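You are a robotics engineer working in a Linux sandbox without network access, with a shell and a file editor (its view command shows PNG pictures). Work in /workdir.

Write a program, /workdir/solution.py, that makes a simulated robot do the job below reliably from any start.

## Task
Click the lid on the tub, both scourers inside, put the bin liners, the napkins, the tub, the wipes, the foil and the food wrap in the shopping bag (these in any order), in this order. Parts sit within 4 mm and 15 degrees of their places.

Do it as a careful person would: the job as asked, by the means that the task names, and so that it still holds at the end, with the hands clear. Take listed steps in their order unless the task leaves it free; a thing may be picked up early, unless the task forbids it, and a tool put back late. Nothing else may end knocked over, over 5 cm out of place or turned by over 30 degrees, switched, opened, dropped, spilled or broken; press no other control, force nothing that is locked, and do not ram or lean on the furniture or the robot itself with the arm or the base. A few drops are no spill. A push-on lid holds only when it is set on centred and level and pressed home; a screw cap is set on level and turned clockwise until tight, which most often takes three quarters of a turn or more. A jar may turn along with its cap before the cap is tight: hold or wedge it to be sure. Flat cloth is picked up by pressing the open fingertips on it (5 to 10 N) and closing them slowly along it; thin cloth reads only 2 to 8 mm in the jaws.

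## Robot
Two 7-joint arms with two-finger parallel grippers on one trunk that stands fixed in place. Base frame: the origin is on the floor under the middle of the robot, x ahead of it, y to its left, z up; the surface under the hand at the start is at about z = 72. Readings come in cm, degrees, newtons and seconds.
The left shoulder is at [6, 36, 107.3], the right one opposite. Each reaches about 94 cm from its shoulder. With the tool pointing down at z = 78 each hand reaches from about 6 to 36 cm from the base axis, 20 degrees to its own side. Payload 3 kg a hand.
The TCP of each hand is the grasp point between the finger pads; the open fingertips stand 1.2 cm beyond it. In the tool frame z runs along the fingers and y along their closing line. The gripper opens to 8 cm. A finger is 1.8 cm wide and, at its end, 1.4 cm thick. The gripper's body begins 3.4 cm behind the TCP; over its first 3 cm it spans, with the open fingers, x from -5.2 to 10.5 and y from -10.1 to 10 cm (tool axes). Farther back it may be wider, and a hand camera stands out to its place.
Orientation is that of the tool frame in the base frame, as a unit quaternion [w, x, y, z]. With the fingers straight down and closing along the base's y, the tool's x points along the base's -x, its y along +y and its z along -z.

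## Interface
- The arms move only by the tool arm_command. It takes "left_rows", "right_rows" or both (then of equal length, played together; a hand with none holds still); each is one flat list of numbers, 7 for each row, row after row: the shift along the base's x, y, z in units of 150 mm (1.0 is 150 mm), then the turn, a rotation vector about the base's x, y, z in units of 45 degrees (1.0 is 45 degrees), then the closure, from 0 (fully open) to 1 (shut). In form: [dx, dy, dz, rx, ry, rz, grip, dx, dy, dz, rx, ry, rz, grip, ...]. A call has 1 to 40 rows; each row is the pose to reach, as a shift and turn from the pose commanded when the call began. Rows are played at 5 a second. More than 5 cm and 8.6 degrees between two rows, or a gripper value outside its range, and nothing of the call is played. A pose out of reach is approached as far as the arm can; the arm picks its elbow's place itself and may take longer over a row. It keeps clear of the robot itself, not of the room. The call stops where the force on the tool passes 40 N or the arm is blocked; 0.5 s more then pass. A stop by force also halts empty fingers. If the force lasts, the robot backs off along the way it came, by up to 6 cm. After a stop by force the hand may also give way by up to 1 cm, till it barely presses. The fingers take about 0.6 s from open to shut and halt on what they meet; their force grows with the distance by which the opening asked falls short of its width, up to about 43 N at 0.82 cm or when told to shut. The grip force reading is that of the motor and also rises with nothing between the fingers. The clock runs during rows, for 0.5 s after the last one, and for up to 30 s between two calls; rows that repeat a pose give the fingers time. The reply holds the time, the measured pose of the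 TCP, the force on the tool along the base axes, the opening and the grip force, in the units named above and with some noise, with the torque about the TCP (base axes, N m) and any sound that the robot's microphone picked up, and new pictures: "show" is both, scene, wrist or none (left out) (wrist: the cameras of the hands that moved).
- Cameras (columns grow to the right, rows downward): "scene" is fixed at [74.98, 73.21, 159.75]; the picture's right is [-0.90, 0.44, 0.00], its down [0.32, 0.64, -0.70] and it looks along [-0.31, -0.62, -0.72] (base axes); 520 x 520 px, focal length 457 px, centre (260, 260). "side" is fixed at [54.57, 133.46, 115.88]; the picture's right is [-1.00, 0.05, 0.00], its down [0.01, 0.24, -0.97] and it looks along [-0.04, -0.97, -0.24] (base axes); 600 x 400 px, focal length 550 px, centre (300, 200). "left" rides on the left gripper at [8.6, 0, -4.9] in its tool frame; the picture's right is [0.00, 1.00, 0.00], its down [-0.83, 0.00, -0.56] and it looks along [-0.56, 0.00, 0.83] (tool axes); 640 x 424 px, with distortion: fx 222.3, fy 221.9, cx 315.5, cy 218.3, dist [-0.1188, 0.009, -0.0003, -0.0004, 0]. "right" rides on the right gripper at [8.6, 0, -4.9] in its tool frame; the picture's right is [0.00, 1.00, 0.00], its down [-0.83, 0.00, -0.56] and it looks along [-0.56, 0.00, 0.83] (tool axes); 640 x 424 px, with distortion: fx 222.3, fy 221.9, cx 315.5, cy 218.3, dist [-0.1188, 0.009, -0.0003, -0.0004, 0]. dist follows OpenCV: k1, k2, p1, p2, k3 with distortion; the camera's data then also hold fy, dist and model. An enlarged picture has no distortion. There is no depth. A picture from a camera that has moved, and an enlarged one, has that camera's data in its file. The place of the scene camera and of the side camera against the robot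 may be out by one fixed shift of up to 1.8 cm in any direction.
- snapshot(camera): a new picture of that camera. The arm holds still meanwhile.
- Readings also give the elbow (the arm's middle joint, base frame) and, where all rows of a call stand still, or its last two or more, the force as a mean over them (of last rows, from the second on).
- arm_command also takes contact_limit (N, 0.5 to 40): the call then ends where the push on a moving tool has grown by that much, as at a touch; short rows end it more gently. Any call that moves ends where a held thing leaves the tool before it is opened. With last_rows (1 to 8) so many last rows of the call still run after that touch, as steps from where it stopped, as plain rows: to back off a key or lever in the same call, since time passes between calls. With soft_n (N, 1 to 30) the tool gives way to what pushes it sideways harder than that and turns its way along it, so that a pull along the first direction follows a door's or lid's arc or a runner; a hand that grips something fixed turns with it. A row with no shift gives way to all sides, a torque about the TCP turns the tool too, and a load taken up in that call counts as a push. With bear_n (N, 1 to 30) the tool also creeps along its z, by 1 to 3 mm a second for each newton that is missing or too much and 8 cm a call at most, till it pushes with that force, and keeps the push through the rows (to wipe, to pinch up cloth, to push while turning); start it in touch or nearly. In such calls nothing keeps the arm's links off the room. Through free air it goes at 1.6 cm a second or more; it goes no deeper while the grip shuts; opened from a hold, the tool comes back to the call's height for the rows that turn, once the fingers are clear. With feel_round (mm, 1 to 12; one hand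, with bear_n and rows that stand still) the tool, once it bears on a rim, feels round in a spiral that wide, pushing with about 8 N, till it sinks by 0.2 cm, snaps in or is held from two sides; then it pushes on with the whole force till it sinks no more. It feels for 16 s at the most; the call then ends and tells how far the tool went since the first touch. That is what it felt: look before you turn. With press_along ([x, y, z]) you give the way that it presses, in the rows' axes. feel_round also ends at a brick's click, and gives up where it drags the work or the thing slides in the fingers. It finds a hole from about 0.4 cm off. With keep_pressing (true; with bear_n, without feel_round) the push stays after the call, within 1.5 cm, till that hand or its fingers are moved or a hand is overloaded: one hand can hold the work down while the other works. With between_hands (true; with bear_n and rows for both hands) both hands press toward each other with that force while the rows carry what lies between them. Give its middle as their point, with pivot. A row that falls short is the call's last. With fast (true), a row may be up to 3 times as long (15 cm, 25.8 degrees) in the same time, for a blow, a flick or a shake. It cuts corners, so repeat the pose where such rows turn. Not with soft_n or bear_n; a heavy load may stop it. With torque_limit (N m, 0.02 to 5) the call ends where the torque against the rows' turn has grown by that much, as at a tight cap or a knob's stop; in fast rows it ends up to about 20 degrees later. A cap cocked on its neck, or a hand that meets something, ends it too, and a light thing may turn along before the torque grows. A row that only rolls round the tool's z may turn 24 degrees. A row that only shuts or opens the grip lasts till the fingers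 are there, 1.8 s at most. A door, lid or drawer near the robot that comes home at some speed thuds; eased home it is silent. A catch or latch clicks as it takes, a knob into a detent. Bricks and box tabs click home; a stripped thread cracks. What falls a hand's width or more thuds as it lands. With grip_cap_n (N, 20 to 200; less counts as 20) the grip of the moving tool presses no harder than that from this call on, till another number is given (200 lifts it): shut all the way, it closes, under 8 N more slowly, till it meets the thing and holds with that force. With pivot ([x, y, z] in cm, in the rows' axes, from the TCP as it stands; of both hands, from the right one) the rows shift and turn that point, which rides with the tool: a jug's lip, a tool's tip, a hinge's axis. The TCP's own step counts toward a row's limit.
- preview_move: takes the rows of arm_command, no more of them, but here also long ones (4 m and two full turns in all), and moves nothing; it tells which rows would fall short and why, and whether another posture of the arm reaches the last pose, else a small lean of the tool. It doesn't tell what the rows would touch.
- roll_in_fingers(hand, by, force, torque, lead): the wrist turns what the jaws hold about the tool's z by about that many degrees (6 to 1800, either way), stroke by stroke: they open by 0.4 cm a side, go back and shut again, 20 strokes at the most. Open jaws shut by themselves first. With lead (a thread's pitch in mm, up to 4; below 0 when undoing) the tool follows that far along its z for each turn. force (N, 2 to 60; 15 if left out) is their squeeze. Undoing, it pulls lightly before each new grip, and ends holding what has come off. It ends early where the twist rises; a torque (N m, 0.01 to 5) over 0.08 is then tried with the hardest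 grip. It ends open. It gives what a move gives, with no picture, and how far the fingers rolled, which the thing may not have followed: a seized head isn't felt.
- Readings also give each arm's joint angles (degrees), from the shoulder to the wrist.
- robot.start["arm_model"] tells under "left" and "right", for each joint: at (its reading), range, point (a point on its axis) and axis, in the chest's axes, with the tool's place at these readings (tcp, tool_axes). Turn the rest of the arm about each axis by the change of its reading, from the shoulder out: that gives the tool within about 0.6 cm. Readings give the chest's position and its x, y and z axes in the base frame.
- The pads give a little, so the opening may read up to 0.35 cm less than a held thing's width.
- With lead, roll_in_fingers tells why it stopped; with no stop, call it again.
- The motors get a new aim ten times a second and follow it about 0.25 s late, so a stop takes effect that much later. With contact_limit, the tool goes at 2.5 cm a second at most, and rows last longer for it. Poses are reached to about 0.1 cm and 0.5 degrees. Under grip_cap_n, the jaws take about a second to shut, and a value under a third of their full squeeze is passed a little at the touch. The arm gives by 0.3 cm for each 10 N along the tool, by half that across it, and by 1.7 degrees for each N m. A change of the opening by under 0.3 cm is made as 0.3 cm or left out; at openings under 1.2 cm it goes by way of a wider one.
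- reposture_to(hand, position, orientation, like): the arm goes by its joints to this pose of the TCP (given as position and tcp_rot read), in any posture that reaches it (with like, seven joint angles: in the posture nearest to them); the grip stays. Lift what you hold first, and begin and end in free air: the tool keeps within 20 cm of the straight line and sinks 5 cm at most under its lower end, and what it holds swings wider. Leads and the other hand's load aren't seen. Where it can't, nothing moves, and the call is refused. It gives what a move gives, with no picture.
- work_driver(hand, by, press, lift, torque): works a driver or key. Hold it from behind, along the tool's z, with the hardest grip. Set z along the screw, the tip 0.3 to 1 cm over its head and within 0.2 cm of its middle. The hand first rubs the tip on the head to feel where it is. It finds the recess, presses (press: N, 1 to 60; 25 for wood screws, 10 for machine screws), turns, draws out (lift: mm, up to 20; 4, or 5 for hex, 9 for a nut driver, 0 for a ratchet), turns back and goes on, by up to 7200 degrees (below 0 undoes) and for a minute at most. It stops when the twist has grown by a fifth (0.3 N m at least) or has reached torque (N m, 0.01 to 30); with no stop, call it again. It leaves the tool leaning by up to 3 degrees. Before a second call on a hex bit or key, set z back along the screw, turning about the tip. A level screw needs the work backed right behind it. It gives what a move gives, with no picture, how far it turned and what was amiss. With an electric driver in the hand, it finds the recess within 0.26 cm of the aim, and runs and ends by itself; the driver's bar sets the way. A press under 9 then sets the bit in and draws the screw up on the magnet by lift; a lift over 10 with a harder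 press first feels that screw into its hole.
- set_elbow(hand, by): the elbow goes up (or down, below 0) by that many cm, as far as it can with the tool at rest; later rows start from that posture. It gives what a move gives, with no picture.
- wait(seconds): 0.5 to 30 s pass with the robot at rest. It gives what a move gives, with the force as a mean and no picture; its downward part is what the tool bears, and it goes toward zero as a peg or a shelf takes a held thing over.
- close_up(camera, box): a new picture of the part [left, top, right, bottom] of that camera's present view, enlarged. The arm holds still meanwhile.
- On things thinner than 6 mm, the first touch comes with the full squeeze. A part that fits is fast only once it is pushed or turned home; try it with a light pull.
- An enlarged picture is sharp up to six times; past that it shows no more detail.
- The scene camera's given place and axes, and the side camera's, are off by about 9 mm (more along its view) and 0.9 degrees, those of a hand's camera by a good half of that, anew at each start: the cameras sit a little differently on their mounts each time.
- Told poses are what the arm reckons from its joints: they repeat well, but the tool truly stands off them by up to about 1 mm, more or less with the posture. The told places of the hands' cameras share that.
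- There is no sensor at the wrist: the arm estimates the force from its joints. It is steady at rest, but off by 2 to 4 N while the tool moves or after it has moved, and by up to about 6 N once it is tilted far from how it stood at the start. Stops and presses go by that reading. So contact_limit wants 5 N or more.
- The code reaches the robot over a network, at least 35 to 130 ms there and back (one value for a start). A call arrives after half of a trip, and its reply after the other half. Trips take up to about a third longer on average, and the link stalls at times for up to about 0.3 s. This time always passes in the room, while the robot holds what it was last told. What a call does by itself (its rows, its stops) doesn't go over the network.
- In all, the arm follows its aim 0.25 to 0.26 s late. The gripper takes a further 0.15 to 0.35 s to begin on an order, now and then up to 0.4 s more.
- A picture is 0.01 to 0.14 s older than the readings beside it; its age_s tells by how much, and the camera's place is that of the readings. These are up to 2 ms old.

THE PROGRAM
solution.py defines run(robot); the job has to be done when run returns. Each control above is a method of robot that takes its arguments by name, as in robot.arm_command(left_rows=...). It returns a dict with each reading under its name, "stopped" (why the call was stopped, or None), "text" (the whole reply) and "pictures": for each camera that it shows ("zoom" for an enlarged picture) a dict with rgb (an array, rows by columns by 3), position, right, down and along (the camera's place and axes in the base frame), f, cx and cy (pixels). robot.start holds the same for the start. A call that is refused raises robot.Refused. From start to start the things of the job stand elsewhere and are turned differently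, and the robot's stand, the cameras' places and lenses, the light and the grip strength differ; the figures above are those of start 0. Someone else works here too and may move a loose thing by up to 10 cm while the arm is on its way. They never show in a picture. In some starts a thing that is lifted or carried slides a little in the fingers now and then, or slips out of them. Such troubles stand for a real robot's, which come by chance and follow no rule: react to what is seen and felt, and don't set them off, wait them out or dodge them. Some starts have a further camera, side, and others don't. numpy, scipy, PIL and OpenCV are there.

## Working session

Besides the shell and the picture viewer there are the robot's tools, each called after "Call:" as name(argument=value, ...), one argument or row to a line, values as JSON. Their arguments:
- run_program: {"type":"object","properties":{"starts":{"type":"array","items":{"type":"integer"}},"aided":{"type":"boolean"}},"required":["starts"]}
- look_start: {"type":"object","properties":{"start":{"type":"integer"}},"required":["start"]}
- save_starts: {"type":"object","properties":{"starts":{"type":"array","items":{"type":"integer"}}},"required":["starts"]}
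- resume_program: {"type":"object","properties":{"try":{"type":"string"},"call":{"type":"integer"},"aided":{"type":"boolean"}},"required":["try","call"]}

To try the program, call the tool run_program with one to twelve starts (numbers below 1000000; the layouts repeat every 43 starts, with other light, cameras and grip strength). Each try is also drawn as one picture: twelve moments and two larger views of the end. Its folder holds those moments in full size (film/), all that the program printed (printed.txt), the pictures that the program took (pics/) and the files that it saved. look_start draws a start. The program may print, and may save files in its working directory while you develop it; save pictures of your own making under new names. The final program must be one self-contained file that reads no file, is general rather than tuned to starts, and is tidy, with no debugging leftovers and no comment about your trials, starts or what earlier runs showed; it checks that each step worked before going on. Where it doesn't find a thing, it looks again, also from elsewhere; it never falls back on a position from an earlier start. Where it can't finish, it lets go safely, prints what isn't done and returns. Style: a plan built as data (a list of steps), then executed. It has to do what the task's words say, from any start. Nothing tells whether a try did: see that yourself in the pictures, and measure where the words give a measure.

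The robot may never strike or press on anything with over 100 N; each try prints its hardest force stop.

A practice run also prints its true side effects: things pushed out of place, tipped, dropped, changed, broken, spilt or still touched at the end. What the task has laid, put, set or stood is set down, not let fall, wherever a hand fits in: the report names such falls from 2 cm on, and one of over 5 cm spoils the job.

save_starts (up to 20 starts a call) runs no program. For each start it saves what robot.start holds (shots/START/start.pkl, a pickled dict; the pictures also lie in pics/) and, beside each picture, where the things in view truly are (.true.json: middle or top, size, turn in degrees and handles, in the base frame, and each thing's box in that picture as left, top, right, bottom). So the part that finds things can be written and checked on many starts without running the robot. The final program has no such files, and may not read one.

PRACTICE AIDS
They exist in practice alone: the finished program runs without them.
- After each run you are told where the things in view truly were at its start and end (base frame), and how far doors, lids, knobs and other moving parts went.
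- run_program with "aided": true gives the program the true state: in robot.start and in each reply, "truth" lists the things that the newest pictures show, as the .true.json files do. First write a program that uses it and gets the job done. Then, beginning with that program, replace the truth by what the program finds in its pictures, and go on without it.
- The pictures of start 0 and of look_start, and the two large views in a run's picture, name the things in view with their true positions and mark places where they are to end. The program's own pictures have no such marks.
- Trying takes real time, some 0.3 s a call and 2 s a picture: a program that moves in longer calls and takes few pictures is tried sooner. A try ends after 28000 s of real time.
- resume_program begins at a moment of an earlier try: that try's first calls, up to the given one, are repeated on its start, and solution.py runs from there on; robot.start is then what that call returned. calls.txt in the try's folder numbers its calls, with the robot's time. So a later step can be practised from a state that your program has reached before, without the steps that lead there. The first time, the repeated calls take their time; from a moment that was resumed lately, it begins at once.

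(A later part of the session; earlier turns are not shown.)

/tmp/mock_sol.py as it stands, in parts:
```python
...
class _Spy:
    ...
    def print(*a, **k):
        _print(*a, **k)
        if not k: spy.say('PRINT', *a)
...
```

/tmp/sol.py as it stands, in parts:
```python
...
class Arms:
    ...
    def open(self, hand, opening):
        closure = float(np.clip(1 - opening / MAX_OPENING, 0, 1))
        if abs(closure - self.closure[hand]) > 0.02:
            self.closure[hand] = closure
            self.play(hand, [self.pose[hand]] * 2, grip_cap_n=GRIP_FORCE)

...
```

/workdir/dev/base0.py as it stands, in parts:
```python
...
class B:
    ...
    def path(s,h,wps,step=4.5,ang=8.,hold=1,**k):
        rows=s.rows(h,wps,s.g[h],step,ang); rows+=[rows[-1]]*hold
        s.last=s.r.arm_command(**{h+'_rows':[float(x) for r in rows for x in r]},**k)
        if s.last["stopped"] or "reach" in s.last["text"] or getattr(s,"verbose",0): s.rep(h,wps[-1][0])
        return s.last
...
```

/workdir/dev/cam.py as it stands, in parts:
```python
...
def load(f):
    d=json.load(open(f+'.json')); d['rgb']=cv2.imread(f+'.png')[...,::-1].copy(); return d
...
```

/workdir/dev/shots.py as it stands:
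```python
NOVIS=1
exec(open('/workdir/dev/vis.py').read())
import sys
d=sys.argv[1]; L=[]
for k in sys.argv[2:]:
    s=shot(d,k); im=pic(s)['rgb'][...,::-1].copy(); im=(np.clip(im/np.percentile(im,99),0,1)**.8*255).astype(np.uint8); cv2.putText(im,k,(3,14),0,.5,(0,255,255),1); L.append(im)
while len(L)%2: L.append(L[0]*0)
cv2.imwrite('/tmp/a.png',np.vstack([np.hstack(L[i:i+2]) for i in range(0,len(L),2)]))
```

Call:
run_program(
  starts=[7,93,143,18,22,38,13,239,26,67],
  aided=true,
)

```text
start 7: the program ran to its end; ended at 486 s after 374 calls; force stops 0; side effects: none; picture: runs/092_start7/film.png
truly, at the start (base frame, cm): tub middle [39.6, 16.6, 73.0], turned 133.0 degrees; steel scourer middle [39.3, 40.6, 73.7], turned 142.0 degrees; steel scourer middle [51.7, 19.4, 73.7], turned -32.0 degrees; tub lid middle [64.1, 24.3, 73.4], turned -30.0 degrees; bin liners middle [70.2, 10.3, 74.6], turned 49.0 degrees; shopping bag middle [47.4, -9.0, 79.2]; napkins middle [72.4, -26.4, 74.1], turned 104.0 degrees; wipes middle [57.4, -50.0, 73.6], turned -111.0 degrees; foil middle [36.5, -38.9, 74.1], turned -92.0 degrees; food wrap middle [46.1, -40.9, 74.1], turned 2.0 degrees
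truly, at the end (base frame, cm): tub middle [50.3, -23.8, 77.2], turned -155.0 degrees; steel scourer middle [52.1, -23.0, 75.1], turned -53.0 degrees; steel scourer middle [48.0, -25.0, 76.8], turned 61.0 degrees; tub lid middle [49.8, -24.2, 75.5], turned 25.0 degrees; bin liners middle [43.8, -0.7, 74.6], turned -46.0 degrees; shopping bag middle [46.8, -9.4, 79.2]; napkins middle [50.5, -6.0, 78.3]; wipes middle [47.2, -13.5, 77.8]; foil middle [46.7, -7.7, 74.1], turned -137.0 degrees; food wrap middle [47.9, -16.0, 74.2], turned 130.0 degrees
Set down in the bag, but not to be made out there: the closed tub
Done.
end 486.3

start 93: the program ran to its end; ended at 463 s after 380 calls; force stops 0; side effects: none; picture: runs/092_start93/film.png
truly, at the start (base frame, cm): tub middle [39.6, 16.6, 73.0], turned 133.0 degrees; steel scourer middle [39.3, 40.7, 73.7], turned 142.0 degrees; steel scourer middle [51.7, 19.4, 73.7], turned -32.0 degrees; tub lid middle [64.1, 24.3, 73.4], turned -29.0 degrees; bin liners middle [70.2, 10.4, 74.6], turned 49.0 degrees; shopping bag middle [47.4, -9.0, 79.2]; napkins middle [72.4, -26.3, 74.1], turned 104.0 degrees; wipes middle [57.4, -50.0, 73.6], turned -111.0 degrees; foil middle [36.5, -38.8, 74.1], turned -92.0 degrees; food wrap middle [46.1, -40.9, 74.1], turned 2.0 degrees
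truly, at the end (base frame, cm): tub middle [39.6, 15.9, 73.0], turned 132.0 degrees; steel scourer middle [37.9, 17.8, 74.1], turned 98.0 degrees; steel scourer middle [41.2, 14.2, 74.1], turned -13.0 degrees; tub lid middle [39.6, 15.9, 74.9], turned -48.0 degrees; bin liners middle [43.7, -1.3, 74.6], turned -46.0 degrees; shopping bag middle [46.7, -9.0, 79.3]; napkins middle [50.5, -6.5, 78.3]; wipes middle [47.6, -14.0, 77.8]; foil middle [46.7, -7.9, 74.1], turned -139.0 degrees; food wrap middle [47.1, -16.6, 74.2], turned 129.0 degrees
Setback: there is no way into the bag for the closed tub in this grip
Setback: there is no free place for the closed tub
Setback: there is no free place for the closed tub
Setback: there is no free place for the closed tub
Setback: there is no free place for the closed tub
Setback: there is no free place for the closed tub
Not done: find the things; bag the closed tub
end 463.1

start 143: the program ran to its end; ended at 593 s after 454 calls; force stops 0; side effects: none; picture: runs/092_start143/film.png
truly, at the start (base frame, cm): tub middle [69.6, 9.3, 73.0], turned 56.0 degrees; steel scourer middle [49.3, 32.4, 73.7], turned -153.0 degrees; steel scourer middle [40.4, 15.7, 73.7], turned 147.0 degrees; tub lid middle [68.8, 24.9, 73.4], turned -34.0 degrees; bin liners middle [47.9, 22.5, 74.6], turned -2.0 degrees; shopping bag middle [52.4, -4.0, 79.2]; napkins middle [72.3, -21.6, 74.1], turned -153.0 degrees; wipes middle [68.7, -40.5, 73.6], turned 156.0 degrees; foil middle [43.0, -40.5, 74.1], turned -81.0 degrees; food wrap middle [50.8, -37.7, 74.1], turned -180.0 degrees
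truly, at the end (base frame, cm): tub middle [53.6, -4.8, 81.0], turned -140.0 degrees; steel scourer middle [51.7, -6.6, 81.9], turned 6.0 degrees; steel scourer middle [55.5, -3.5, 82.2], turned -141.0 degrees; tub lid middle [53.6, -5.0, 82.8], turned 40.0 degrees; bin liners middle [47.4, 5.1, 74.6], turned 134.0 degrees; shopping bag middle [51.7, -3.9, 79.3]; napkins middle [55.5, -0.6, 78.3]; wipes middle [52.2, -8.8, 77.8]; foil middle [51.5, -3.1, 74.2], turned 42.0 degrees; food wrap middle [52.7, -11.3, 74.2], turned 130.0 degrees
Done.
end 592.9

start 18: the program ran to its end; ended at 481 s after 354 calls; force stops 0; side effects: none; picture: runs/092_start18/film.png
truly, at the start (base frame, cm): tub middle [60.7, 37.8, 73.0], turned 3.0 degrees; steel scourer middle [45.9, 40.1, 73.7], turned -108.0 degrees; steel scourer middle [46.6, 24.4, 73.7], turned 115.0 degrees; tub lid middle [68.0, 16.0, 73.4], turned -17.0 degrees; bin liners middle [48.0, 49.8, 74.6], turned -109.0 degrees; shopping bag middle [47.4, 1.0, 79.2]; napkins middle [67.0, -13.0, 74.1], turned 151.0 degrees; wipes middle [63.4, -40.2, 73.6], turned -93.0 degrees; foil middle [39.7, -31.8, 74.1], turned -84.0 degrees; food wrap middle [49.3, -26.9, 74.1], turned 7.0 degrees
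truly, at the end (base frame, cm): tub middle [48.8, 0.6, 81.1], turned 40.0 degrees; steel scourer middle [46.9, -1.2, 81.9], turned -106.0 degrees; steel scourer middle [50.7, 2.0, 82.2], turned 67.0 degrees; tub lid middle [48.9, 0.4, 82.9], turned 40.0 degrees; bin liners middle [43.9, 9.2, 74.6], turned -45.0 degrees; shopping bag middle [46.7, 1.0, 79.3]; napkins middle [50.9, 4.7, 78.3]; wipes middle [47.2, -3.4, 77.8]; foil middle [46.7, 2.0, 74.2], turned -137.0 degrees; food wrap middle [47.5, -5.9, 74.2], turned -58.0 degrees
Done.
end 480.8

start 22: the program ran to its end; ended at 448 s after 356 calls; force stops 0; side effects: none; picture: runs/092_start22/film.png
truly, at the start (base frame, cm): tub middle [35.9, 21.6, 73.0], turned -102.0 degrees; steel scourer middle [57.0, 29.9, 73.7], turned -77.0 degrees; steel scourer middle [32.2, 35.4, 73.7], turned 72.0 degrees; tub lid middle [47.6, 27.1, 73.4], turned -110.0 degrees; bin liners middle [63.3, 13.3, 74.6], turned 153.0 degrees; shopping bag middle [42.4, -4.0, 79.2]; napkins middle [53.4, -24.1, 74.1], turned 8.0 degrees; wipes middle [67.0, -41.3, 73.6], turned -176.0 degrees; foil middle [32.0, -41.0, 74.1], turned 94.0 degrees; food wrap middle [42.3, -39.3, 74.1], turned 179.0 degrees
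truly, at the end (base frame, cm): tub middle [43.8, -5.1, 81.0], turned -142.0 degrees; steel scourer middle [41.9, -6.9, 81.9], turned -158.0 degrees; steel scourer middle [45.7, -3.9, 82.1], turned -65.0 degrees; tub lid middle [43.9, -5.3, 82.8], turned -142.0 degrees; bin liners middle [38.7, 4.0, 74.6], turned -45.0 degrees; shopping bag middle [41.7, -4.0, 79.3]; napkins middle [45.3, -0.3, 78.3]; wipes middle [42.2, -8.5, 77.8]; foil middle [41.7, -3.0, 74.2], turned -138.0 degrees; food wrap middle [42.4, -11.0, 74.2], turned 130.0 degrees
Done.
end 447.9

start 38: the program ran to its end; ended at 583 s after 427 calls; force stops 0; side effects: none; picture: runs/092_start38/film.png
truly, at the start (base frame, cm): tub middle [43.1, 12.1, 73.0], turned 23.0 degrees; steel scourer middle [57.8, 3.0, 73.7], turned 45.0 degrees; steel scourer middle [30.3, 13.7, 73.7], turned -59.0 degrees; tub lid middle [56.5, 27.0, 73.4], turned 38.0 degrees; bin liners middle [77.0, 5.7, 74.6], turned -172.0 degrees; shopping bag middle [42.4, -14.0, 79.2]; napkins middle [71.2, -36.4, 74.1], turned 43.0 degrees; wipes middle [53.4, -60.5, 73.6], turned 73.0 degrees; foil middle [29.8, -49.8, 74.1], turned -93.0 degrees; food wrap middle [43.1, -44.5, 74.1], turned -146.0 degrees
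truly, at the end (base frame, cm): tub middle [43.6, -14.3, 81.0], turned -141.0 degrees; steel scourer middle [45.5, -13.1, 82.2], turned -150.0 degrees; steel scourer middle [41.7, -16.1, 81.9], turned 99.0 degrees; tub lid middle [43.6, -14.6, 82.8], turned -141.0 degrees; bin liners middle [38.6, -5.8, 74.6], turned 134.0 degrees; shopping bag middle [41.8, -13.8, 79.3]; napkins middle [45.1, -10.4, 78.3]; wipes middle [42.2, -18.1, 77.8]; foil middle [41.3, -12.1, 74.1], turned 41.0 degrees; food wrap middle [42.4, -20.8, 74.2], turned -51.0 degrees
Setback: the right hand stopped: stopped in row 4 (right hand): the held thing left the tool; the commanded pose is now the measured one
Done.
end 583.1

start 13: the program ran to its end; ended at 492 s after 373 calls; force stops 0; side effects: none; picture: runs/092_start13/film.png
truly, at the start (base frame, cm): tub middle [55.5, 19.7, 73.0], turned -29.0 degrees; steel scourer middle [41.7, 16.4, 73.7], turned 20.0 degrees; steel scourer middle [56.0, 39.9, 73.7], turned -85.0 degrees; tub lid middle [45.2, 33.5, 73.4], turned -9.0 degrees; bin liners middle [75.2, 20.1, 74.6], turned -157.0 degrees; shopping bag middle [52.4, -4.0, 79.2]; napkins middle [67.8, -33.1, 74.1], turned -118.0 degrees; wipes middle [65.3, -49.1, 73.6], turned 130.0 degrees; foil middle [42.1, -40.0, 74.1], turned -93.0 degrees; food wrap middle [52.5, -39.9, 74.1], turned -167.0 degrees
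truly, at the end (base frame, cm): tub middle [53.9, -5.0, 81.1], turned 38.0 degrees; steel scourer middle [56.0, -3.7, 82.3], turned 139.0 degrees; steel scourer middle [52.0, -6.8, 82.0], turned 46.0 degrees; tub lid middle [54.0, -5.2, 82.9], turned 38.0 degrees; bin liners middle [49.4, 3.3, 74.6], turned -46.0 degrees; shopping bag middle [51.7, -3.8, 79.3]; napkins middle [55.8, -1.6, 78.3]; wipes middle [52.2, -8.7, 77.8]; foil middle [52.3, -3.1, 74.1], turned -138.0 degrees; food wrap middle [52.4, -11.5, 74.2], turned -51.0 degrees
Done.
end 492.2

start 239: the program ran to its end; ended at 498 s after 378 calls; force stops 0; side effects: none; picture: runs/092_start239/film.png
truly, at the start (base frame, cm): tub middle [56.2, 23.3, 73.0], turned -16.0 degrees; steel scourer middle [66.6, 26.8, 73.7], turned -32.0 degrees; steel scourer middle [36.3, 16.7, 73.7], turned -53.0 degrees; tub lid middle [59.8, 44.8, 73.4], turned 52.0 degrees; bin liners middle [75.2, 16.1, 74.6], turned -142.0 degrees; shopping bag middle [52.4, -4.0, 79.2]; napkins middle [71.8, -29.1, 74.1], turned 126.0 degrees; wipes middle [83.6, -37.3, 73.6], turned 168.0 degrees; foil middle [43.0, -32.8, 74.1], turned -89.0 degrees; food wrap middle [51.0, -36.2, 74.1], turned 176.0 degrees
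truly, at the end (base frame, cm): tub middle [53.7, -5.3, 81.1], turned 40.0 degrees; steel scourer middle [55.6, -4.0, 82.2], turned 29.0 degrees; steel scourer middle [51.9, -7.1, 82.0], turned -15.0 degrees; tub lid middle [53.8, -5.5, 82.9], turned 40.0 degrees; bin liners middle [49.8, 3.3, 74.6], turned -45.0 degrees; shopping bag middle [51.7, -4.0, 79.3]; napkins middle [56.3, -1.6, 78.2]; wipes middle [52.2, -8.7, 77.8]; foil middle [51.9, -3.1, 74.2], turned -138.0 degrees; food wrap middle [52.4, -11.3, 74.2], turned 129.0 degrees
Setback: the place of the tub has changed
Done.
end 497.6

start 26: the program ran to its end; ended at 507 s after 383 calls; force stops 0; side effects: none; picture: runs/092_start26/film.png
truly, at the start (base frame, cm): tub middle [65.4, 12.0, 73.0], turned 31.0 degrees; steel scourer middle [51.8, 7.6, 73.7], turned -42.0 degrees; steel scourer middle [77.5, 9.6, 73.7], turned 57.0 degrees; tub lid middle [63.5, 28.1, 73.4], turned 179.0 degrees; bin liners middle [81.9, 27.3, 74.6], turned 168.0 degrees; shopping bag middle [62.4, -14.0, 79.2]; napkins middle [83.5, -33.9, 74.1], turned 35.0 degrees; wipes middle [78.4, -53.5, 73.6], turned 61.0 degrees; foil middle [53.3, -46.8, 74.1], turned 87.0 degrees; food wrap middle [60.8, -49.0, 74.1], turned 178.0 degrees
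truly, at the end (base frame, cm): tub middle [64.0, -14.8, 81.0], turned -141.0 degrees; steel scourer middle [62.2, -16.6, 81.9], turned 55.0 degrees; steel scourer middle [66.0, -13.5, 82.1], turned 163.0 degrees; tub lid middle [64.1, -15.0, 82.8], turned 39.0 degrees; bin liners middle [58.9, -5.4, 74.6], turned -46.0 degrees; shopping bag middle [61.6, -13.8, 79.3]; napkins middle [65.5, -10.5, 78.3]; wipes middle [62.6, -18.4, 77.8]; foil middle [61.4, -12.5, 74.2], turned 43.0 degrees; food wrap middle [62.6, -20.7, 74.2], turned 128.0 degrees
Done.
end 507.3

start 67: the program ran to its end; ended at 475 s after 372 calls; force stops 0; side effects: none; picture: runs/092_start67/film.png
truly, at the start (base frame, cm): tub middle [56.2, 23.3, 73.0], turned -16.0 degrees; steel scourer middle [66.6, 26.8, 73.7], turned -32.0 degrees; steel scourer middle [36.3, 16.7, 73.7], turned -53.0 degrees; tub lid middle [59.9, 44.8, 73.4], turned 52.0 degrees; bin liners middle [75.3, 16.1, 74.6], turned -142.0 degrees; shopping bag middle [52.4, -4.0, 79.2]; napkins middle [71.7, -29.1, 74.1], turned 126.0 degrees; wipes middle [83.6, -37.3, 73.6], turned 168.0 degrees; foil middle [43.0, -32.8, 74.1], turned -89.0 degrees; food wrap middle [51.0, -36.2, 74.1], turned 176.0 degrees
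truly, at the end (base frame, cm): tub middle [53.6, -4.7, 81.0], turned 40.0 degrees; steel scourer middle [51.7, -6.5, 81.9], turned 75.0 degrees; steel scourer middle [55.4, -3.4, 82.2], turned 76.0 degrees; tub lid middle [53.6, -4.9, 82.8], turned -139.0 degrees; bin liners middle [48.0, 4.4, 74.6], turned 135.0 degrees; shopping bag middle [51.7, -3.9, 79.3]; napkins middle [55.6, -0.5, 78.3]; wipes middle [52.3, -8.7, 77.8]; foil middle [51.6, -3.0, 74.1], turned -139.0 degrees; food wrap middle [52.4, -11.2, 74.2], turned 129.0 degrees
Done.
end 475.0
```

```bash
cd /workdir && n=$(grep -n "put_in_bag \['closed" runs/092_start7/log.txt | head -1 | cut -d: -f1) && tail -n +$n runs/092_start7/log.txt | cut -c1-300
```

```text
#328 t=428.8 ===== put_in_bag ['closed tub']
#330 t=428.8 transfer 0.4s closed tub right c2.9 [40.1 16.7 75.6] y134 p0 r0 o8.0 0.0 step[0. 8.]
#331 t=434.6 r 21 [40.08, 24.65, 98.01] F [0.5, 1.2, -0.4] w 6.29 ff 0.1 q [66, 30, -10, 92, 23, 58, -89] 
#332 t=436.0 r 2 [40.11, 24.63, 97.96] F [-0.8, 0.9, -1.0] w 8.0 ff 0.1 q [66, 29, -10, 92, 23, 57, -89] 
#333 t=436.0 seen 0.3s   
#335 t=436.0 transfer 0.1s closed tub right c2.7 [40.1 16.7 75.6] y134 p0 r0 o8.0 0.0 step[0. 8.]
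#336 t=438.4 r 6 [40.04, 24.67, 82.8] F [-0.1, -0.2, -0.6] w 8.0 ff 0.0 q [65, 43, -8, 94, 29, 44, -96] 
#337 t=438.4 seen 0.4s   
#339 t=438.4 transfer 0.1s closed tub right c2.8 [40.1 16.6 75.6] y134 p0 r0 o8.0 0.0 step[0. 8.]
#340 t=440.0 r 1 [40.06, 24.66, 82.85] F [0.8, -0.2, -0.7] w 8.0 ff 0.1 q [66, 43, -8, 94, 29, 43, -96] 
#341 t=441.6 r 5 [40.2, 16.64, 79.23] F [-0.1, 0.2, 0.5] w 8.0 ff 0.0 q [61, 38, -6, 109, 34, 35, -106] 
#342 t=441.6 LASTLOOK closed tub | merit 0.75 seen 1.00 doubt 0.16 shift 0.41
#343 t=444.8 r 12 [40.1, 16.63, 75.52] F [0.6, 1.3, -0.2] w 8.0 ff 0.1 q [73, 44, -16, 106, 21, 33, -91] {'contact_limit': 8}
#344 t=446.1 r 2 [40.13, 16.63, 75.51] F [0.5, 1.8, -0.3] w 6.29 ff 0.0 q [73, 44, -16, 106, 21, 33, -91] 
#345 t=448.4 r 2 [40.08, 16.61, 75.53] F [0.1, -1.0, 1.2] w 5.88 ff 9.7 q [74, 44, -16, 107, 21, 32, -90] 
#346 t=449.8 r 3 [40.19, 16.65, 79.19] F [1.9, 0.3, -0.5] w 5.82 ff 8.3 q [61, 38, -6, 109, 34, 35, -106] 
#347 t=451.5 r 6 [39.99, 24.64, 82.78] F [1.8, -0.2, -0.2] w 5.82 ff 8.8 q [64, 42, -6, 94, 29, 43, -96] 
#348 t=451.5 placement 0.0s closed tub right c0.6 [ 47.4 -10.2  85.9] y45 p-15 r0 o6.5 -0.36 step[-0.2  0.1]
#349 t=453.4 r 6 [40.09, 24.61, 98.11] F [0.6, -0.2, -2.7] w 5.82 ff 8.4 q [66, 29, -10, 92, 23, 57, -89] 
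#350 t=456.8 r 14 [47.25, -10.04, 97.96] F [0.0, 1.5, -2.1] w 5.82 ff 8.5 q [56, -8, -24, 148, 0, 26, -14] 
#351 t=456.8 seen 0.1s @wipes (47.0,-13.6,172) d0.22 e0.19  
#352 t=456.8 placement 0.0s closed tub right c0.3 [ 47.4 -10.2  85.9] y45 p-15 r0 o6.5 -0.36 step[-0.2  0.1]
#353 t=457.9 r 1 [47.26, -10.05, 97.95] F [0.9, 0.5, -1.2] w 5.82 ff 8.6 q [56, -9, -25, 148, 1, 25, -15] 
#354 t=459.8 r 7 [47.34, -10.27, 87.4] F [1.7, -0.6, -2.0] w 5.82 ff 8.2 q [60, 9, -24, 148, 32, 11, -40] 
#355 t=461.8 r 7 [47.47, -10.25, 85.94] F [2.3, 0.7, 1.2] w 5.82 ff 8.3 q [57, 12, -20, 146, 38, 9, -44] {'contact_limit': 8}
#356 t=463.2 r 2 [47.46, -10.24, 85.93] F [2.4, 0.8, 1.1] w 6.53 ff 0.0 q [57, 12, -20, 146, 38, 9, -44] 
#357 t=464.4 r 3 [47.33, -10.2, 87.89] F [1.1, -3.3, -0.3] w 6.53 ff 0.1 q [60, 8, -24, 148, 30, 11, -38] 
#358 t=465.2 r 1 [47.24, -10.12, 88.92] F [1.9, -0.1, -1.5] w 6.54 ff 0.1 q [62, 6, -26, 148, 26, 12, -34] 
#359 t=466.6 r 4 [47.2, -10.09, 97.98] F [-0.6, 0.2, -1.4] w 6.53 ff 0.1 q [60, -9, -29, 148, -2, 26, -13] 
#360 t=466.6 seen 0.5s   
#361 t=466.6 viewpoint 0.0s right [ 47.4  -7.4 112.1] y60 p0 r0
#362 t=468.9 r 5 [47.4, -7.35, 112.15] F [1.4, -2.2, -0.7] w 6.54 ff 0.1 q [61, -10, -24, 122, -4, 68, -22] 
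#363 t=468.9 seen 0.5s bag (46.5,-9.1,0) d0.30 e0.57  droop []
#364 t=468.9 viewpoint 0.0s right [ 47.5  -7.5 112.1] y60 p0 r0
#365 t=470.4 r 1 [47.5, -7.48, 112.03] F [1.4, -2.4, 0.3] w 6.54 ff 0.1 q [61, -10, -25, 122, -4, 68, -22] 
#366 t=470.4 seen 0.6s bag (46.6,-9.2,0) d0.30 e0.64  
#367 t=470.4 viewpoint 0.0s right [ 50.8  -6.7 112.1] y210 p0 r0
#368 t=476.1 r 22 [50.71, -6.65, 112.15] F [0.4, -0.2, -1.8] w 6.53 ff 0.0 q [69, -5, -35, 116, -3, 69, -171]  heard: thud
#369 t=476.9 r 1 [50.72, -6.65, 112.13] F [-0.5, -0.3, -1.2] w 6.53 ff 0.0 q [69, -5, -35, 116, -3, 68, -174] 
#370 t=476.9 seen 1.1s @napkins (49.4,-5.6,-2) d0.23 e1.20!!  
#371 t=476.9 viewpoint 0.0s right [ 56.6 -14.9 112.1] y150 p0 r0
#372 t=480.8 r 10 [56.67, -15.03, 111.99] F [0.1, 1.7, -0.3] w 6.53 ff 0.1 q [60, -2, -37, 113, -1, 68, -127] 
#373 t=480.8 seen 0.1s   
#373 t=480.8 PRINT Set down in the bag, but not to be made out there: the closed tub
#373 t=480.8 ===== withdraw []
#374 t=486.3 r 23 [31.91, -47.96, 134.09] F [-0.7, 0.5, -0.5] w 6.53 ff 0.0 q [11, -46, -18, 115, -13, 108, -6] 
#374 t=486.3 PRINT Done.
```

```bash
cd /workdir && n=$(grep -n "put_in_bag \['closed" runs/092_start93/log.txt | head -1 | cut -d: -f1) && tail -n +$n runs/092_start93/log.txt | cut -c1-300
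```

```text
#313 t=407.8 ===== put_in_bag ['closed tub']
#315 t=407.8 preview left hand would fall short: row 7, 8, 9, 10 (row 7: the arm would meet the other arm; short by 9.0 cm and 30.0 degrees; another posture of the arm reaches the last pose)
#316 t=411.7 r 12 [32.06, -48.02, 133.9] F [0.0, 1.0, 0.2] w 6.29 ff 0.0 q [33, -52, -26, 115, -22, 113, 7] 
#317 t=411.7 transfer 0.3s closed tub left c1.3 [39.6 16.  75.6] y-48 p0 r0 o8.0 0.0 step[0. 0.]
#318 t=414.9 l 12 [39.56, 15.99, 97.98] F [1.7, 0.3, 0.6] w 5.89 ff 0.0 q [16, -26, 17, 163, 24, 29, -35] 
#319 t=416.2 l 2 [39.56, 15.98, 97.99] F [1.7, 0.3, 0.4] w 8.0 ff 0.0 q [16, -26, 17, 163, 24, 29, -35] 
#320 t=416.2 seen 0.1s   
#322 t=416.2 transfer 0.1s closed tub left c0.7 [39.6 15.9 75.6] y-48 p0 r0 o8.0 0.0 step[0. 0.]
#323 t=418.7 l 6 [39.59, 15.91, 82.82] F [1.2, -0.7, -0.3] w 8.0 ff 0.1 q [23, 9, 19, 157, 71, -1, -77] 
#324 t=418.7 seen 0.4s   
#326 t=418.7 transfer 0.1s closed tub left c0.6 [39.6 16.  75.6] y-48 p0 r0 o8.0 0.0 step[0. 0.]
#327 t=420.4 l 1 [39.6, 15.91, 82.82] F [1.6, -1.0, -0.3] w 8.0 ff 0.0 q [24, 9, 19, 157, 71, -1, -77] 
#328 t=421.8 l 3 [39.55, 15.89, 79.22] F [1.3, -0.2, 0.2] w 8.0 ff 0.0 q [24, 19, 18, 145, 112, -4, -121] 
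#329 t=421.8 LASTLOOK closed tub | merit 0.78 seen 1.00 doubt 0.18 shift 0.08
#330 t=424.9 l 12 [39.55, 15.98, 75.54] F [0.4, 0.2, 0.5] w 8.0 ff 0.1 q [0, 42, 41, 128, 122, -32, -141] {'contact_limit': 8}
#331 t=427.4 l 2 [39.55, 15.98, 75.54] F [0.5, 0.1, 0.4] w 6.18 ff 0.2 q [0, 42, 41, 128, 122, -32, -141] 
#332 t=428.8 l 2 [39.55, 15.98, 75.54] F [0.6, 0.1, 0.4] w 5.8 ff 17.8 q [0, 42, 41, 128, 122, -32, -141] 
#333 t=430.0 l 3 [39.6, 15.94, 79.3] F [1.2, -0.7, -1.7] w 5.8 ff 17.4 q [15, 21, 25, 142, 121, -7, -132] 
#334 t=431.2 l 3 [39.58, 15.94, 82.82] F [0.7, -0.5, -1.3] w 5.8 ff 17.8 q [-10, 21, 51, 142, 122, -16, -136] 
#335 t=431.2 preview left hand would fall short: row 1, 2, 3, 4, 5 (row 1: joint 5, 6 at its end (1 is at the shoulder); short by 1.8 cm and 5.0 degrees; another posture of the arm reaches the last pose)
#336 t=431.2 preview left hand would fall short: row 1, 2, 3, 4, 5 (row 1: joint 6, 7 at its end (1 is at the shoulder); short by 3.4 cm and 9.0 degrees; another posture of the arm reaches the last pose)
#336 t=431.2 placement 0.1s closed tub None
#336 t=431.2 PRINT Setback: there is no way into the bag for the closed tub in this grip
#336 t=431.2 ===== recover []
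#336 t=431.2 free_spots 3.0s closed tub ('left', 'right') 80
#337 t=431.2 preview left hand would fall short: row 1 (row 1: joint 5, 6 at its end (1 is at the shoulder); short by 1.8 cm and 2.0 degrees; another posture of the arm reaches the last pose)
#338 t=431.2 preview left hand would fall short: row 1, 2 (row 1: joint 6, 7 at its end (1 is at the shoulder); short by 5.3 cm and 14.0 degrees; another posture of the arm reaches the last pose)
#339 t=431.2 preview left hand would fall short: row 2, 3, 4, 5 (row 2: joint 6, 7 at its end (1 is at the shoulder); short by 7.8 cm and 36.0 degrees; another posture of the arm reaches the last pose)
#340 t=431.2 preview left hand would fall short: row 1 (row 1: joint 5, 6 at its end (1 is at the shoulder); short by 1.0 cm and 1.0 degrees; another posture of the arm reaches the last pose)
#341 t=431.2 preview left hand would fall short: row 1 (row 1: joint 5, 6 at its end (1 is at the shoulder); short by 1.7 cm and 5.0 degrees; another posture of the arm reaches the last pose)
#342 t=431.2 preview left hand would fall short: row 2, 3 (row 2: joint 6 at its end (1 is at the shoulder); short by 4.4 cm and 22.0 degrees; another posture of the arm reaches the last pose)
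#342 t=431.2 placement 0.3s closed tub None
#343 t=431.2 preview left hand would fall short: row 1 (row 1: joint 5, 6 at its end (1 is at the shoulder); short by 1.9 cm and 0.0 degrees; another posture of the arm reaches the last pose)
#344 t=431.2 preview left hand would fall short: row 1, 2, 3, 4, 5, 6 (row 1: joint 6, 7 at its end (1 is at the shoulder); short by 0.8 cm and 7.0 degrees; another posture of the arm reaches the last pose)
#344 t=431.2 placement 0.1s closed tub None
#344 t=431.2 PRINT Setback: there is no free place for the closed tub
#344 t=431.2 ===== recover []
#344 t=431.2 free_spots 3.0s closed tub ('left', 'right') 80
#345 t=431.2 preview left hand would fall short: row 1 (row 1: joint 5, 6 at its end (1 is at the shoulder); short by 1.8 cm and 2.0 degrees; another posture of the arm reaches the last pose)
#346 t=431.2 preview left hand would fall short: row 1, 2 (row 1: joint 6, 7 at its end (1 is at the shoulder); short by 5.3 cm and 14.0 degrees; another posture of the arm reaches the last pose)
#347 t=431.2 preview left hand would fall short: row 2, 3, 4, 5 (row 2: joint 6, 7 at its end (1 is at the shoulder); short by 7.8 cm and 36.0 degrees; another posture of the arm reaches the last pose)
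#348 t=431.2 preview left hand would fall short: row 1 (row 1: joint 5, 6 at its end (1 is at the shoulder); short by 1.0 cm and 1.0 degrees; another posture of the arm reaches the last pose)
#349 t=431.2 preview left hand would fall short: row 1 (row 1: joint 5, 6 at its end (1 is at the shoulder); short by 1.7 cm and 5.0 degrees; another posture of the arm reaches the last pose)
#350 t=431.2 preview left hand would fall short: row 2, 3 (row 2: joint 6 at its end (1 is at the shoulder); short by 4.4 cm and 22.0 degrees; another posture of the arm reaches the last pose)
#350 t=431.2 placement 0.2s closed tub None
#351 t=431.2 preview left hand would fall short: row 1 (row 1: joint 5, 6 at its end (1 is at the shoulder); short by 1.9 cm and 0.0 degrees; another posture of the arm reaches the last pose)
#352 t=431.2 preview left hand would fall short: row 1, 2, 3, 4, 5, 6 (row 1: joint 6, 7 at its end (1 is at the shoulder); short by 0.8 cm and 7.0 degrees; another posture of the arm reaches the last pose)
#352 t=431.2 placement 0.1s closed tub None
#352 t=431.2 PRINT Setback: there is no free place for the closed tub
#352 t=431.2 ===== recover []
#352 t=431.2 free_spots 3.1s closed tub ('left', 'right') 80
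#353 t=431.2 preview left hand would fall short: row 1 (row 1: joint 5, 6 at its end (1 is at the shoulder); short by 1.8 cm and 2.0 degrees; another posture of the arm reaches the last pose)
#354 t=431.2 preview left hand would fall short: row 1, 2 (row 1: joint 6, 7 at its end (1 is at the shoulder); short by 5.3 cm and 14.0 degrees; another posture of the arm reaches the last pose)
#355 t=431.2 preview left hand would fall short: row 2, 3, 4, 5 (row 2: joint 6, 7 at its end (1 is at the shoulder); short by 7.8 cm and 36.0 degrees; another posture of the arm reaches the last pose)
#356 t=431.2 preview left hand would fall short: row 1 (row 1: joint 5, 6 at its end (1 is at the shoulder); short by 1.0 cm and 1.0 degrees; another posture of the arm reaches the last pose)
#357 t=431.2 preview left hand would fall short: row 1 (row 1: joint 5, 6 at its end (1 is at the shoulder); short by 1.7 cm and 5.0 degrees; another posture of the arm reaches the last pose)
#358 t=431.2 preview left hand would fall short: row 2, 3 (row 2: joint 6 at its end (1 is at the shoulder); short by 4.4 cm and 22.0 degrees; another posture of the arm reaches the last pose)
#358 t=431.2 placement 0.2s closed tub None
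#359 t=431.2 preview left hand would fall short: row 1 (row 1: joint 5, 6 at its end (1 is at the shoulder); short by 1.9 cm and 0.0 degrees; another posture of the arm reaches the last pose)
#360 t=431.2 preview left hand would fall short: row 1, 2, 3, 4, 5, 6 (row 1: joint 6, 7 at its end (1 is at the shoulder); short by 0.8 cm and 7.0 degrees; another posture of the arm reaches the last pose)
#360 t=431.2 placement 0.1s closed tub None
#360 t=431.2 PRINT Setback: there is no free place for the closed tub
#360 t=431.2 ===== recover []
#360 t=431.2 free_spots 2.8s closed tub ('left', 'right') 80
#361 t=431.2 preview left hand would fall short: row 1 (row 1: joint 5, 6 at its end (1 is at the shoulder); short by 1.8 cm and 2.0 degrees; another posture of the arm reaches the last pose)
#362 t=431.2 preview left hand would fall short: row 1, 2 (row 1: joint 6, 7 at its end (1 is at the shoulder); short by 5.3 cm and 14.0 degrees; another posture of the arm reaches the last pose)
#363 t=431.2 preview left hand would fall short: row 2, 3, 4, 5 (row 2: joint 6, 7 at its end (1 is at the shoulder); short by 7.8 cm and 36.0 degrees; another posture of the arm reaches the last pose)
#364 t=431.2 preview left hand would fall short: row 1 (row 1: joint 5, 6 at its end (1 is at the shoulder); short by 1.0 cm and 1.0 degrees; another posture of the arm reaches the last pose)
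#365 t=431.2 preview left hand would fall short: row 1 (row 1: joint 5, 6 at its end (1 is at the shoulder); short by 1.7 cm and 5.0 degrees; another posture of the arm reaches the last pose)
#366 t=431.2 preview left hand would fall short: row 2, 3 (row 2: joint 6 at its end (1 is at the shoulder); short by 4.4 cm and 22.0 degrees; another posture of the arm reaches the last pose)
#366 t=431.2 placement 0.2s closed tub None
#367 t=431.2 preview left hand would fall short: row 1 (row 1: joint 5, 6 at its end (1 is at the shoulder); short by 1.9 cm and 0.0 degrees; another posture of the arm reaches the last pose)
#368 t=431.2 preview left hand would fall short: row 1, 2, 3, 4, 5, 6 (row 1: joint 6, 7 at its end (1 is at the shoulder); short by 0.8 cm and 7.0 degrees; another posture of the arm reaches the last pose)
#368 t=431.2 placement 0.1s closed tub None
#368 t=431.2 PRINT Setback: there is no free place for the closed tub
#368 t=431.2 ===== recover []
#368 t=431.2 free_spots 2.9s closed tub ('left', 'right') 80
#369 t=431.2 preview left hand would fall short: row 1 (row 1: joint 5, 6 at its end (1 is at the shoulder); short by 1.8 cm and 2.0 degrees; another posture of the arm reaches the last pose)
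#370 t=431.2 preview left hand would fall short: row 1, 2 (row 1: joint 6, 7 at its end (1 is at the shoulder); short by 5.3 cm and 14.0 degrees; another posture of the arm reaches the last pose)
#371 t=431.2 preview left hand would fall short: row 2, 3, 4, 5 (row 2: joint 6, 7 at its end (1 is at the shoulder); short by 7.8 cm and 36.0 degrees; another posture of the arm reaches the last pose)
#372 t=431.2 preview left hand would fall short: row 1 (row 1: joint 5, 6 at its end (1 is at the shoulder); short by 1.0 cm and 1.0 degrees; another posture of the arm reaches the last pose)
#373 t=431.2 preview left hand would fall short: row 1 (row 1: joint 5, 6 at its end (1 is at the shoulder); short by 1.7 cm and 5.0 degrees; another posture of the arm reaches the last pose)
#374 t=431.2 preview left hand would fall short: row 2, 3 (row 2: joint 6 at its end (1 is at the shoulder); short by 4.4 cm and 22.0 degrees; another posture of the arm reaches the last pose)
#374 t=431.2 placement 0.2s closed tub None
#375 t=431.2 preview left hand would fall short: row 1 (row 1: joint 5, 6 at its end (1 is at the shoulder); short by 1.9 cm and 0.0 degrees; another posture of the arm reaches the last pose)
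#376 t=431.2 preview left hand would fall short: row 1, 2, 3, 4, 5, 6 (row 1: joint 6, 7 at its end (1 is at the shoulder); short by 0.8 cm and 7.0 degrees; another posture of the arm reaches the last pose)
#376 t=431.2 placement 0.1s closed tub None
#376 t=431.2 PRINT Setback: there is no free place for the closed tub
#376 t=431.2 ===== withdraw []
#377 t=455.9 l 21 [39.65, 15.91, 75.47] F [0.6, 0.3, 1.5] w 5.8 ff 16.7 q [35, 26, 5, 140, 128, 0, -137] {'contact_limit': 8} stopped in row 18 (left hand): the force on the tool changed by as much as was asked; the commanded pose now lies on the row's line, as far along as the tool go
#378 t=457.3 l 2 [39.65, 15.91, 75.47] F [1.0, 0.0, 0.5] w 8.0 ff 0.0 q [35, 26, 5, 140, 128, 0, -137] 
#379 t=460.1 l 8 [39.57, 15.96, 98.01] F [1.2, -0.7, -0.8] w 8.0 ff 0.1 q [20, -26, 13, 164, 20, 28, -33] 
#380 t=463.1 l 12 [31.95, 47.97, 133.98] F [1.8, 0.4, -1.1] w 8.0 ff 0.1 q [-12, -42, -7, 116, -5, 106, -18] 
#380 t=463.1 PRINT Not done: find the things; bag the closed tub
```

View /workdir/runs/092_start7/film.png

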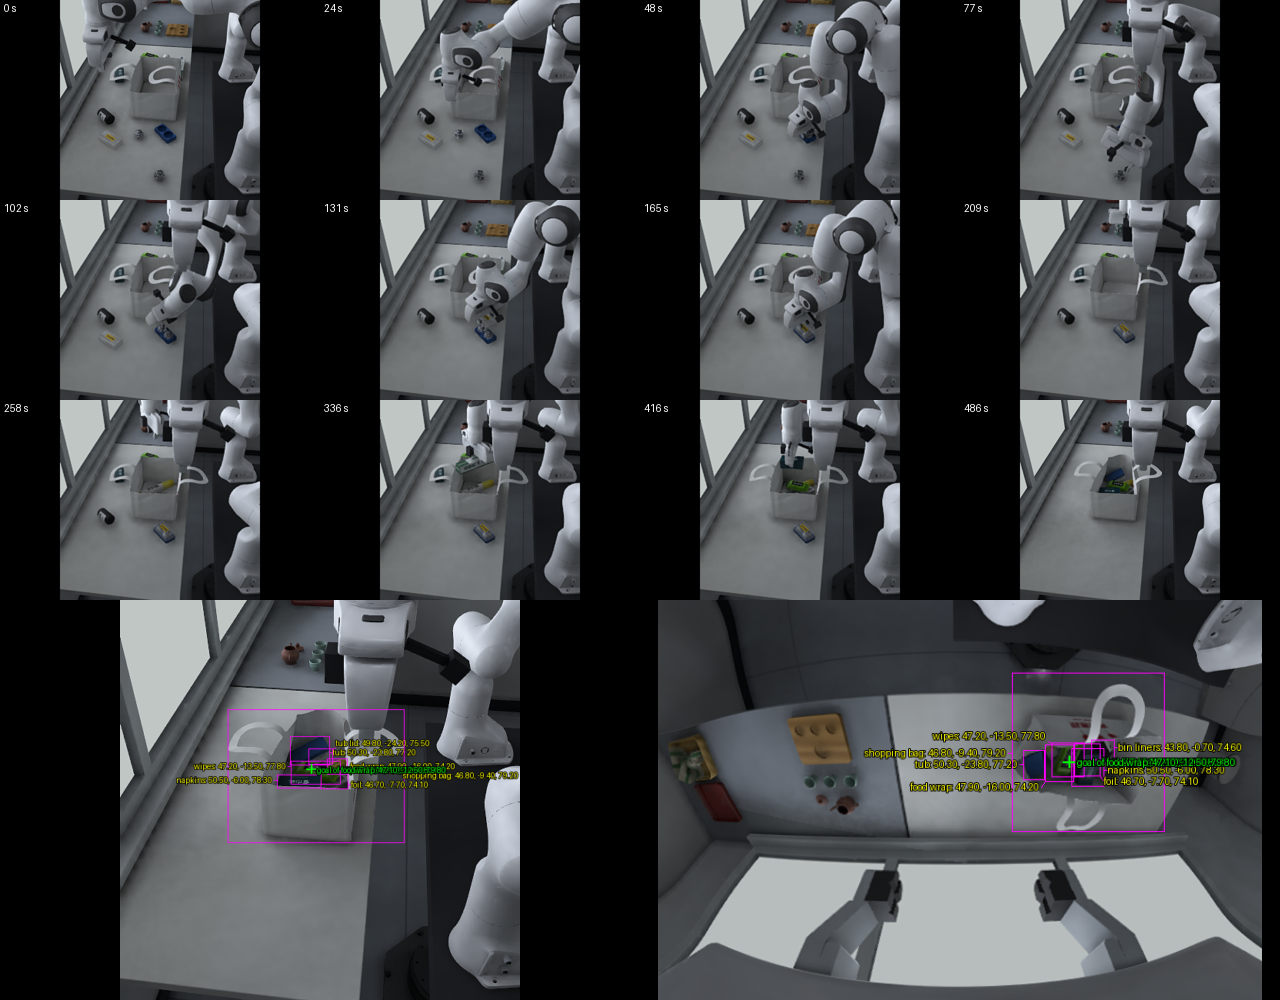

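```bash
cd /workdir && python3 dev/shots.py 092_7 351 360 363 366 370 373; python3 - <<'EOF'
import pickle,sys
sys.path.insert(0,'/workdir')
S=pickle.load(open('/workdir/runs/092_start7/shots.pkl','rb'))
for s in S:
    if s['n']>=333:
        print(s['n'],s['t'],[(q['name'],q['centre'],q.get('turn',q.get('yaw'))) for q in (s['truth'] or []) if q['name'] in('tub','tub lid','napkins','wipes')])
EOF
```

```text
333 436.0 [('tub', [40.2, 16.5, 73.0], 134.0), ('tub lid', [40.2, 16.5, 74.9], -47.0), ('napkins', [49.6, -5.4, 78.3], None), ('wipes', [47.2, -13.5, 77.8], None)]
337 438.4 [('tub', [40.2, 16.5, 73.0], 134.0), ('tub lid', [40.2, 16.5, 74.9], -47.0), ('napkins', [49.6, -5.4, 78.3], None), ('wipes', [47.2, -13.5, 77.8], None)]
342 441.6 [('tub', [40.2, 16.5, 73.0], 134.0), ('tub lid', [40.2, 16.5, 74.9], -47.0), ('napkins', [49.6, -5.4, 78.3], None), ('wipes', [47.2, -13.5, 77.8], None)]
351 456.8 [('tub', [47.6, -9.6, 95.7], 44.0), ('tub lid', [47.3, -10.0, 97.4], -136.0), ('napkins', [49.6, -5.4, 78.3], None), ('wipes', [47.2, -13.5, 77.8], None)]
360 466.6 [('tub', [47.8, -9.9, 95.6], 44.0), ('tub lid', [47.5, -10.2, 97.4], -136.0), ('napkins', [49.6, -5.4, 78.3], None), ('wipes', [47.2, -13.5, 77.8], None)]
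363 468.9 [('tub', [47.7, -7.5, 109.7], 59.0), ('tub lid', [47.7, -7.5, 111.5], -121.0), ('napkins', [49.6, -5.4, 78.3], None), ('wipes', [47.2, -13.5, 77.8], None)]
366 470.4 [('tub', [47.8, -7.6, 109.6], 59.0), ('tub lid', [47.8, -7.6, 111.4], -121.0), ('napkins', [49.6, -5.4, 78.3], None), ('wipes', [47.2, -13.5, 77.8], None)]
370 476.9 [('tub', [50.3, -23.8, 77.2], -155.0), ('tub lid', [49.8, -24.2, 75.5], 25.0), ('napkins', [50.5, -6.0, 78.3], None), ('wipes', [47.2, -13.5, 77.8], None)]
373 480.8 [('tub', [50.3, -23.8, 77.2], -155.0), ('tub lid', [49.8, -24.2, 75.5], 25.0), ('napkins', [50.5, -6.0, 78.3], None), ('wipes', [47.2, -13.5, 77.8], None)]
```

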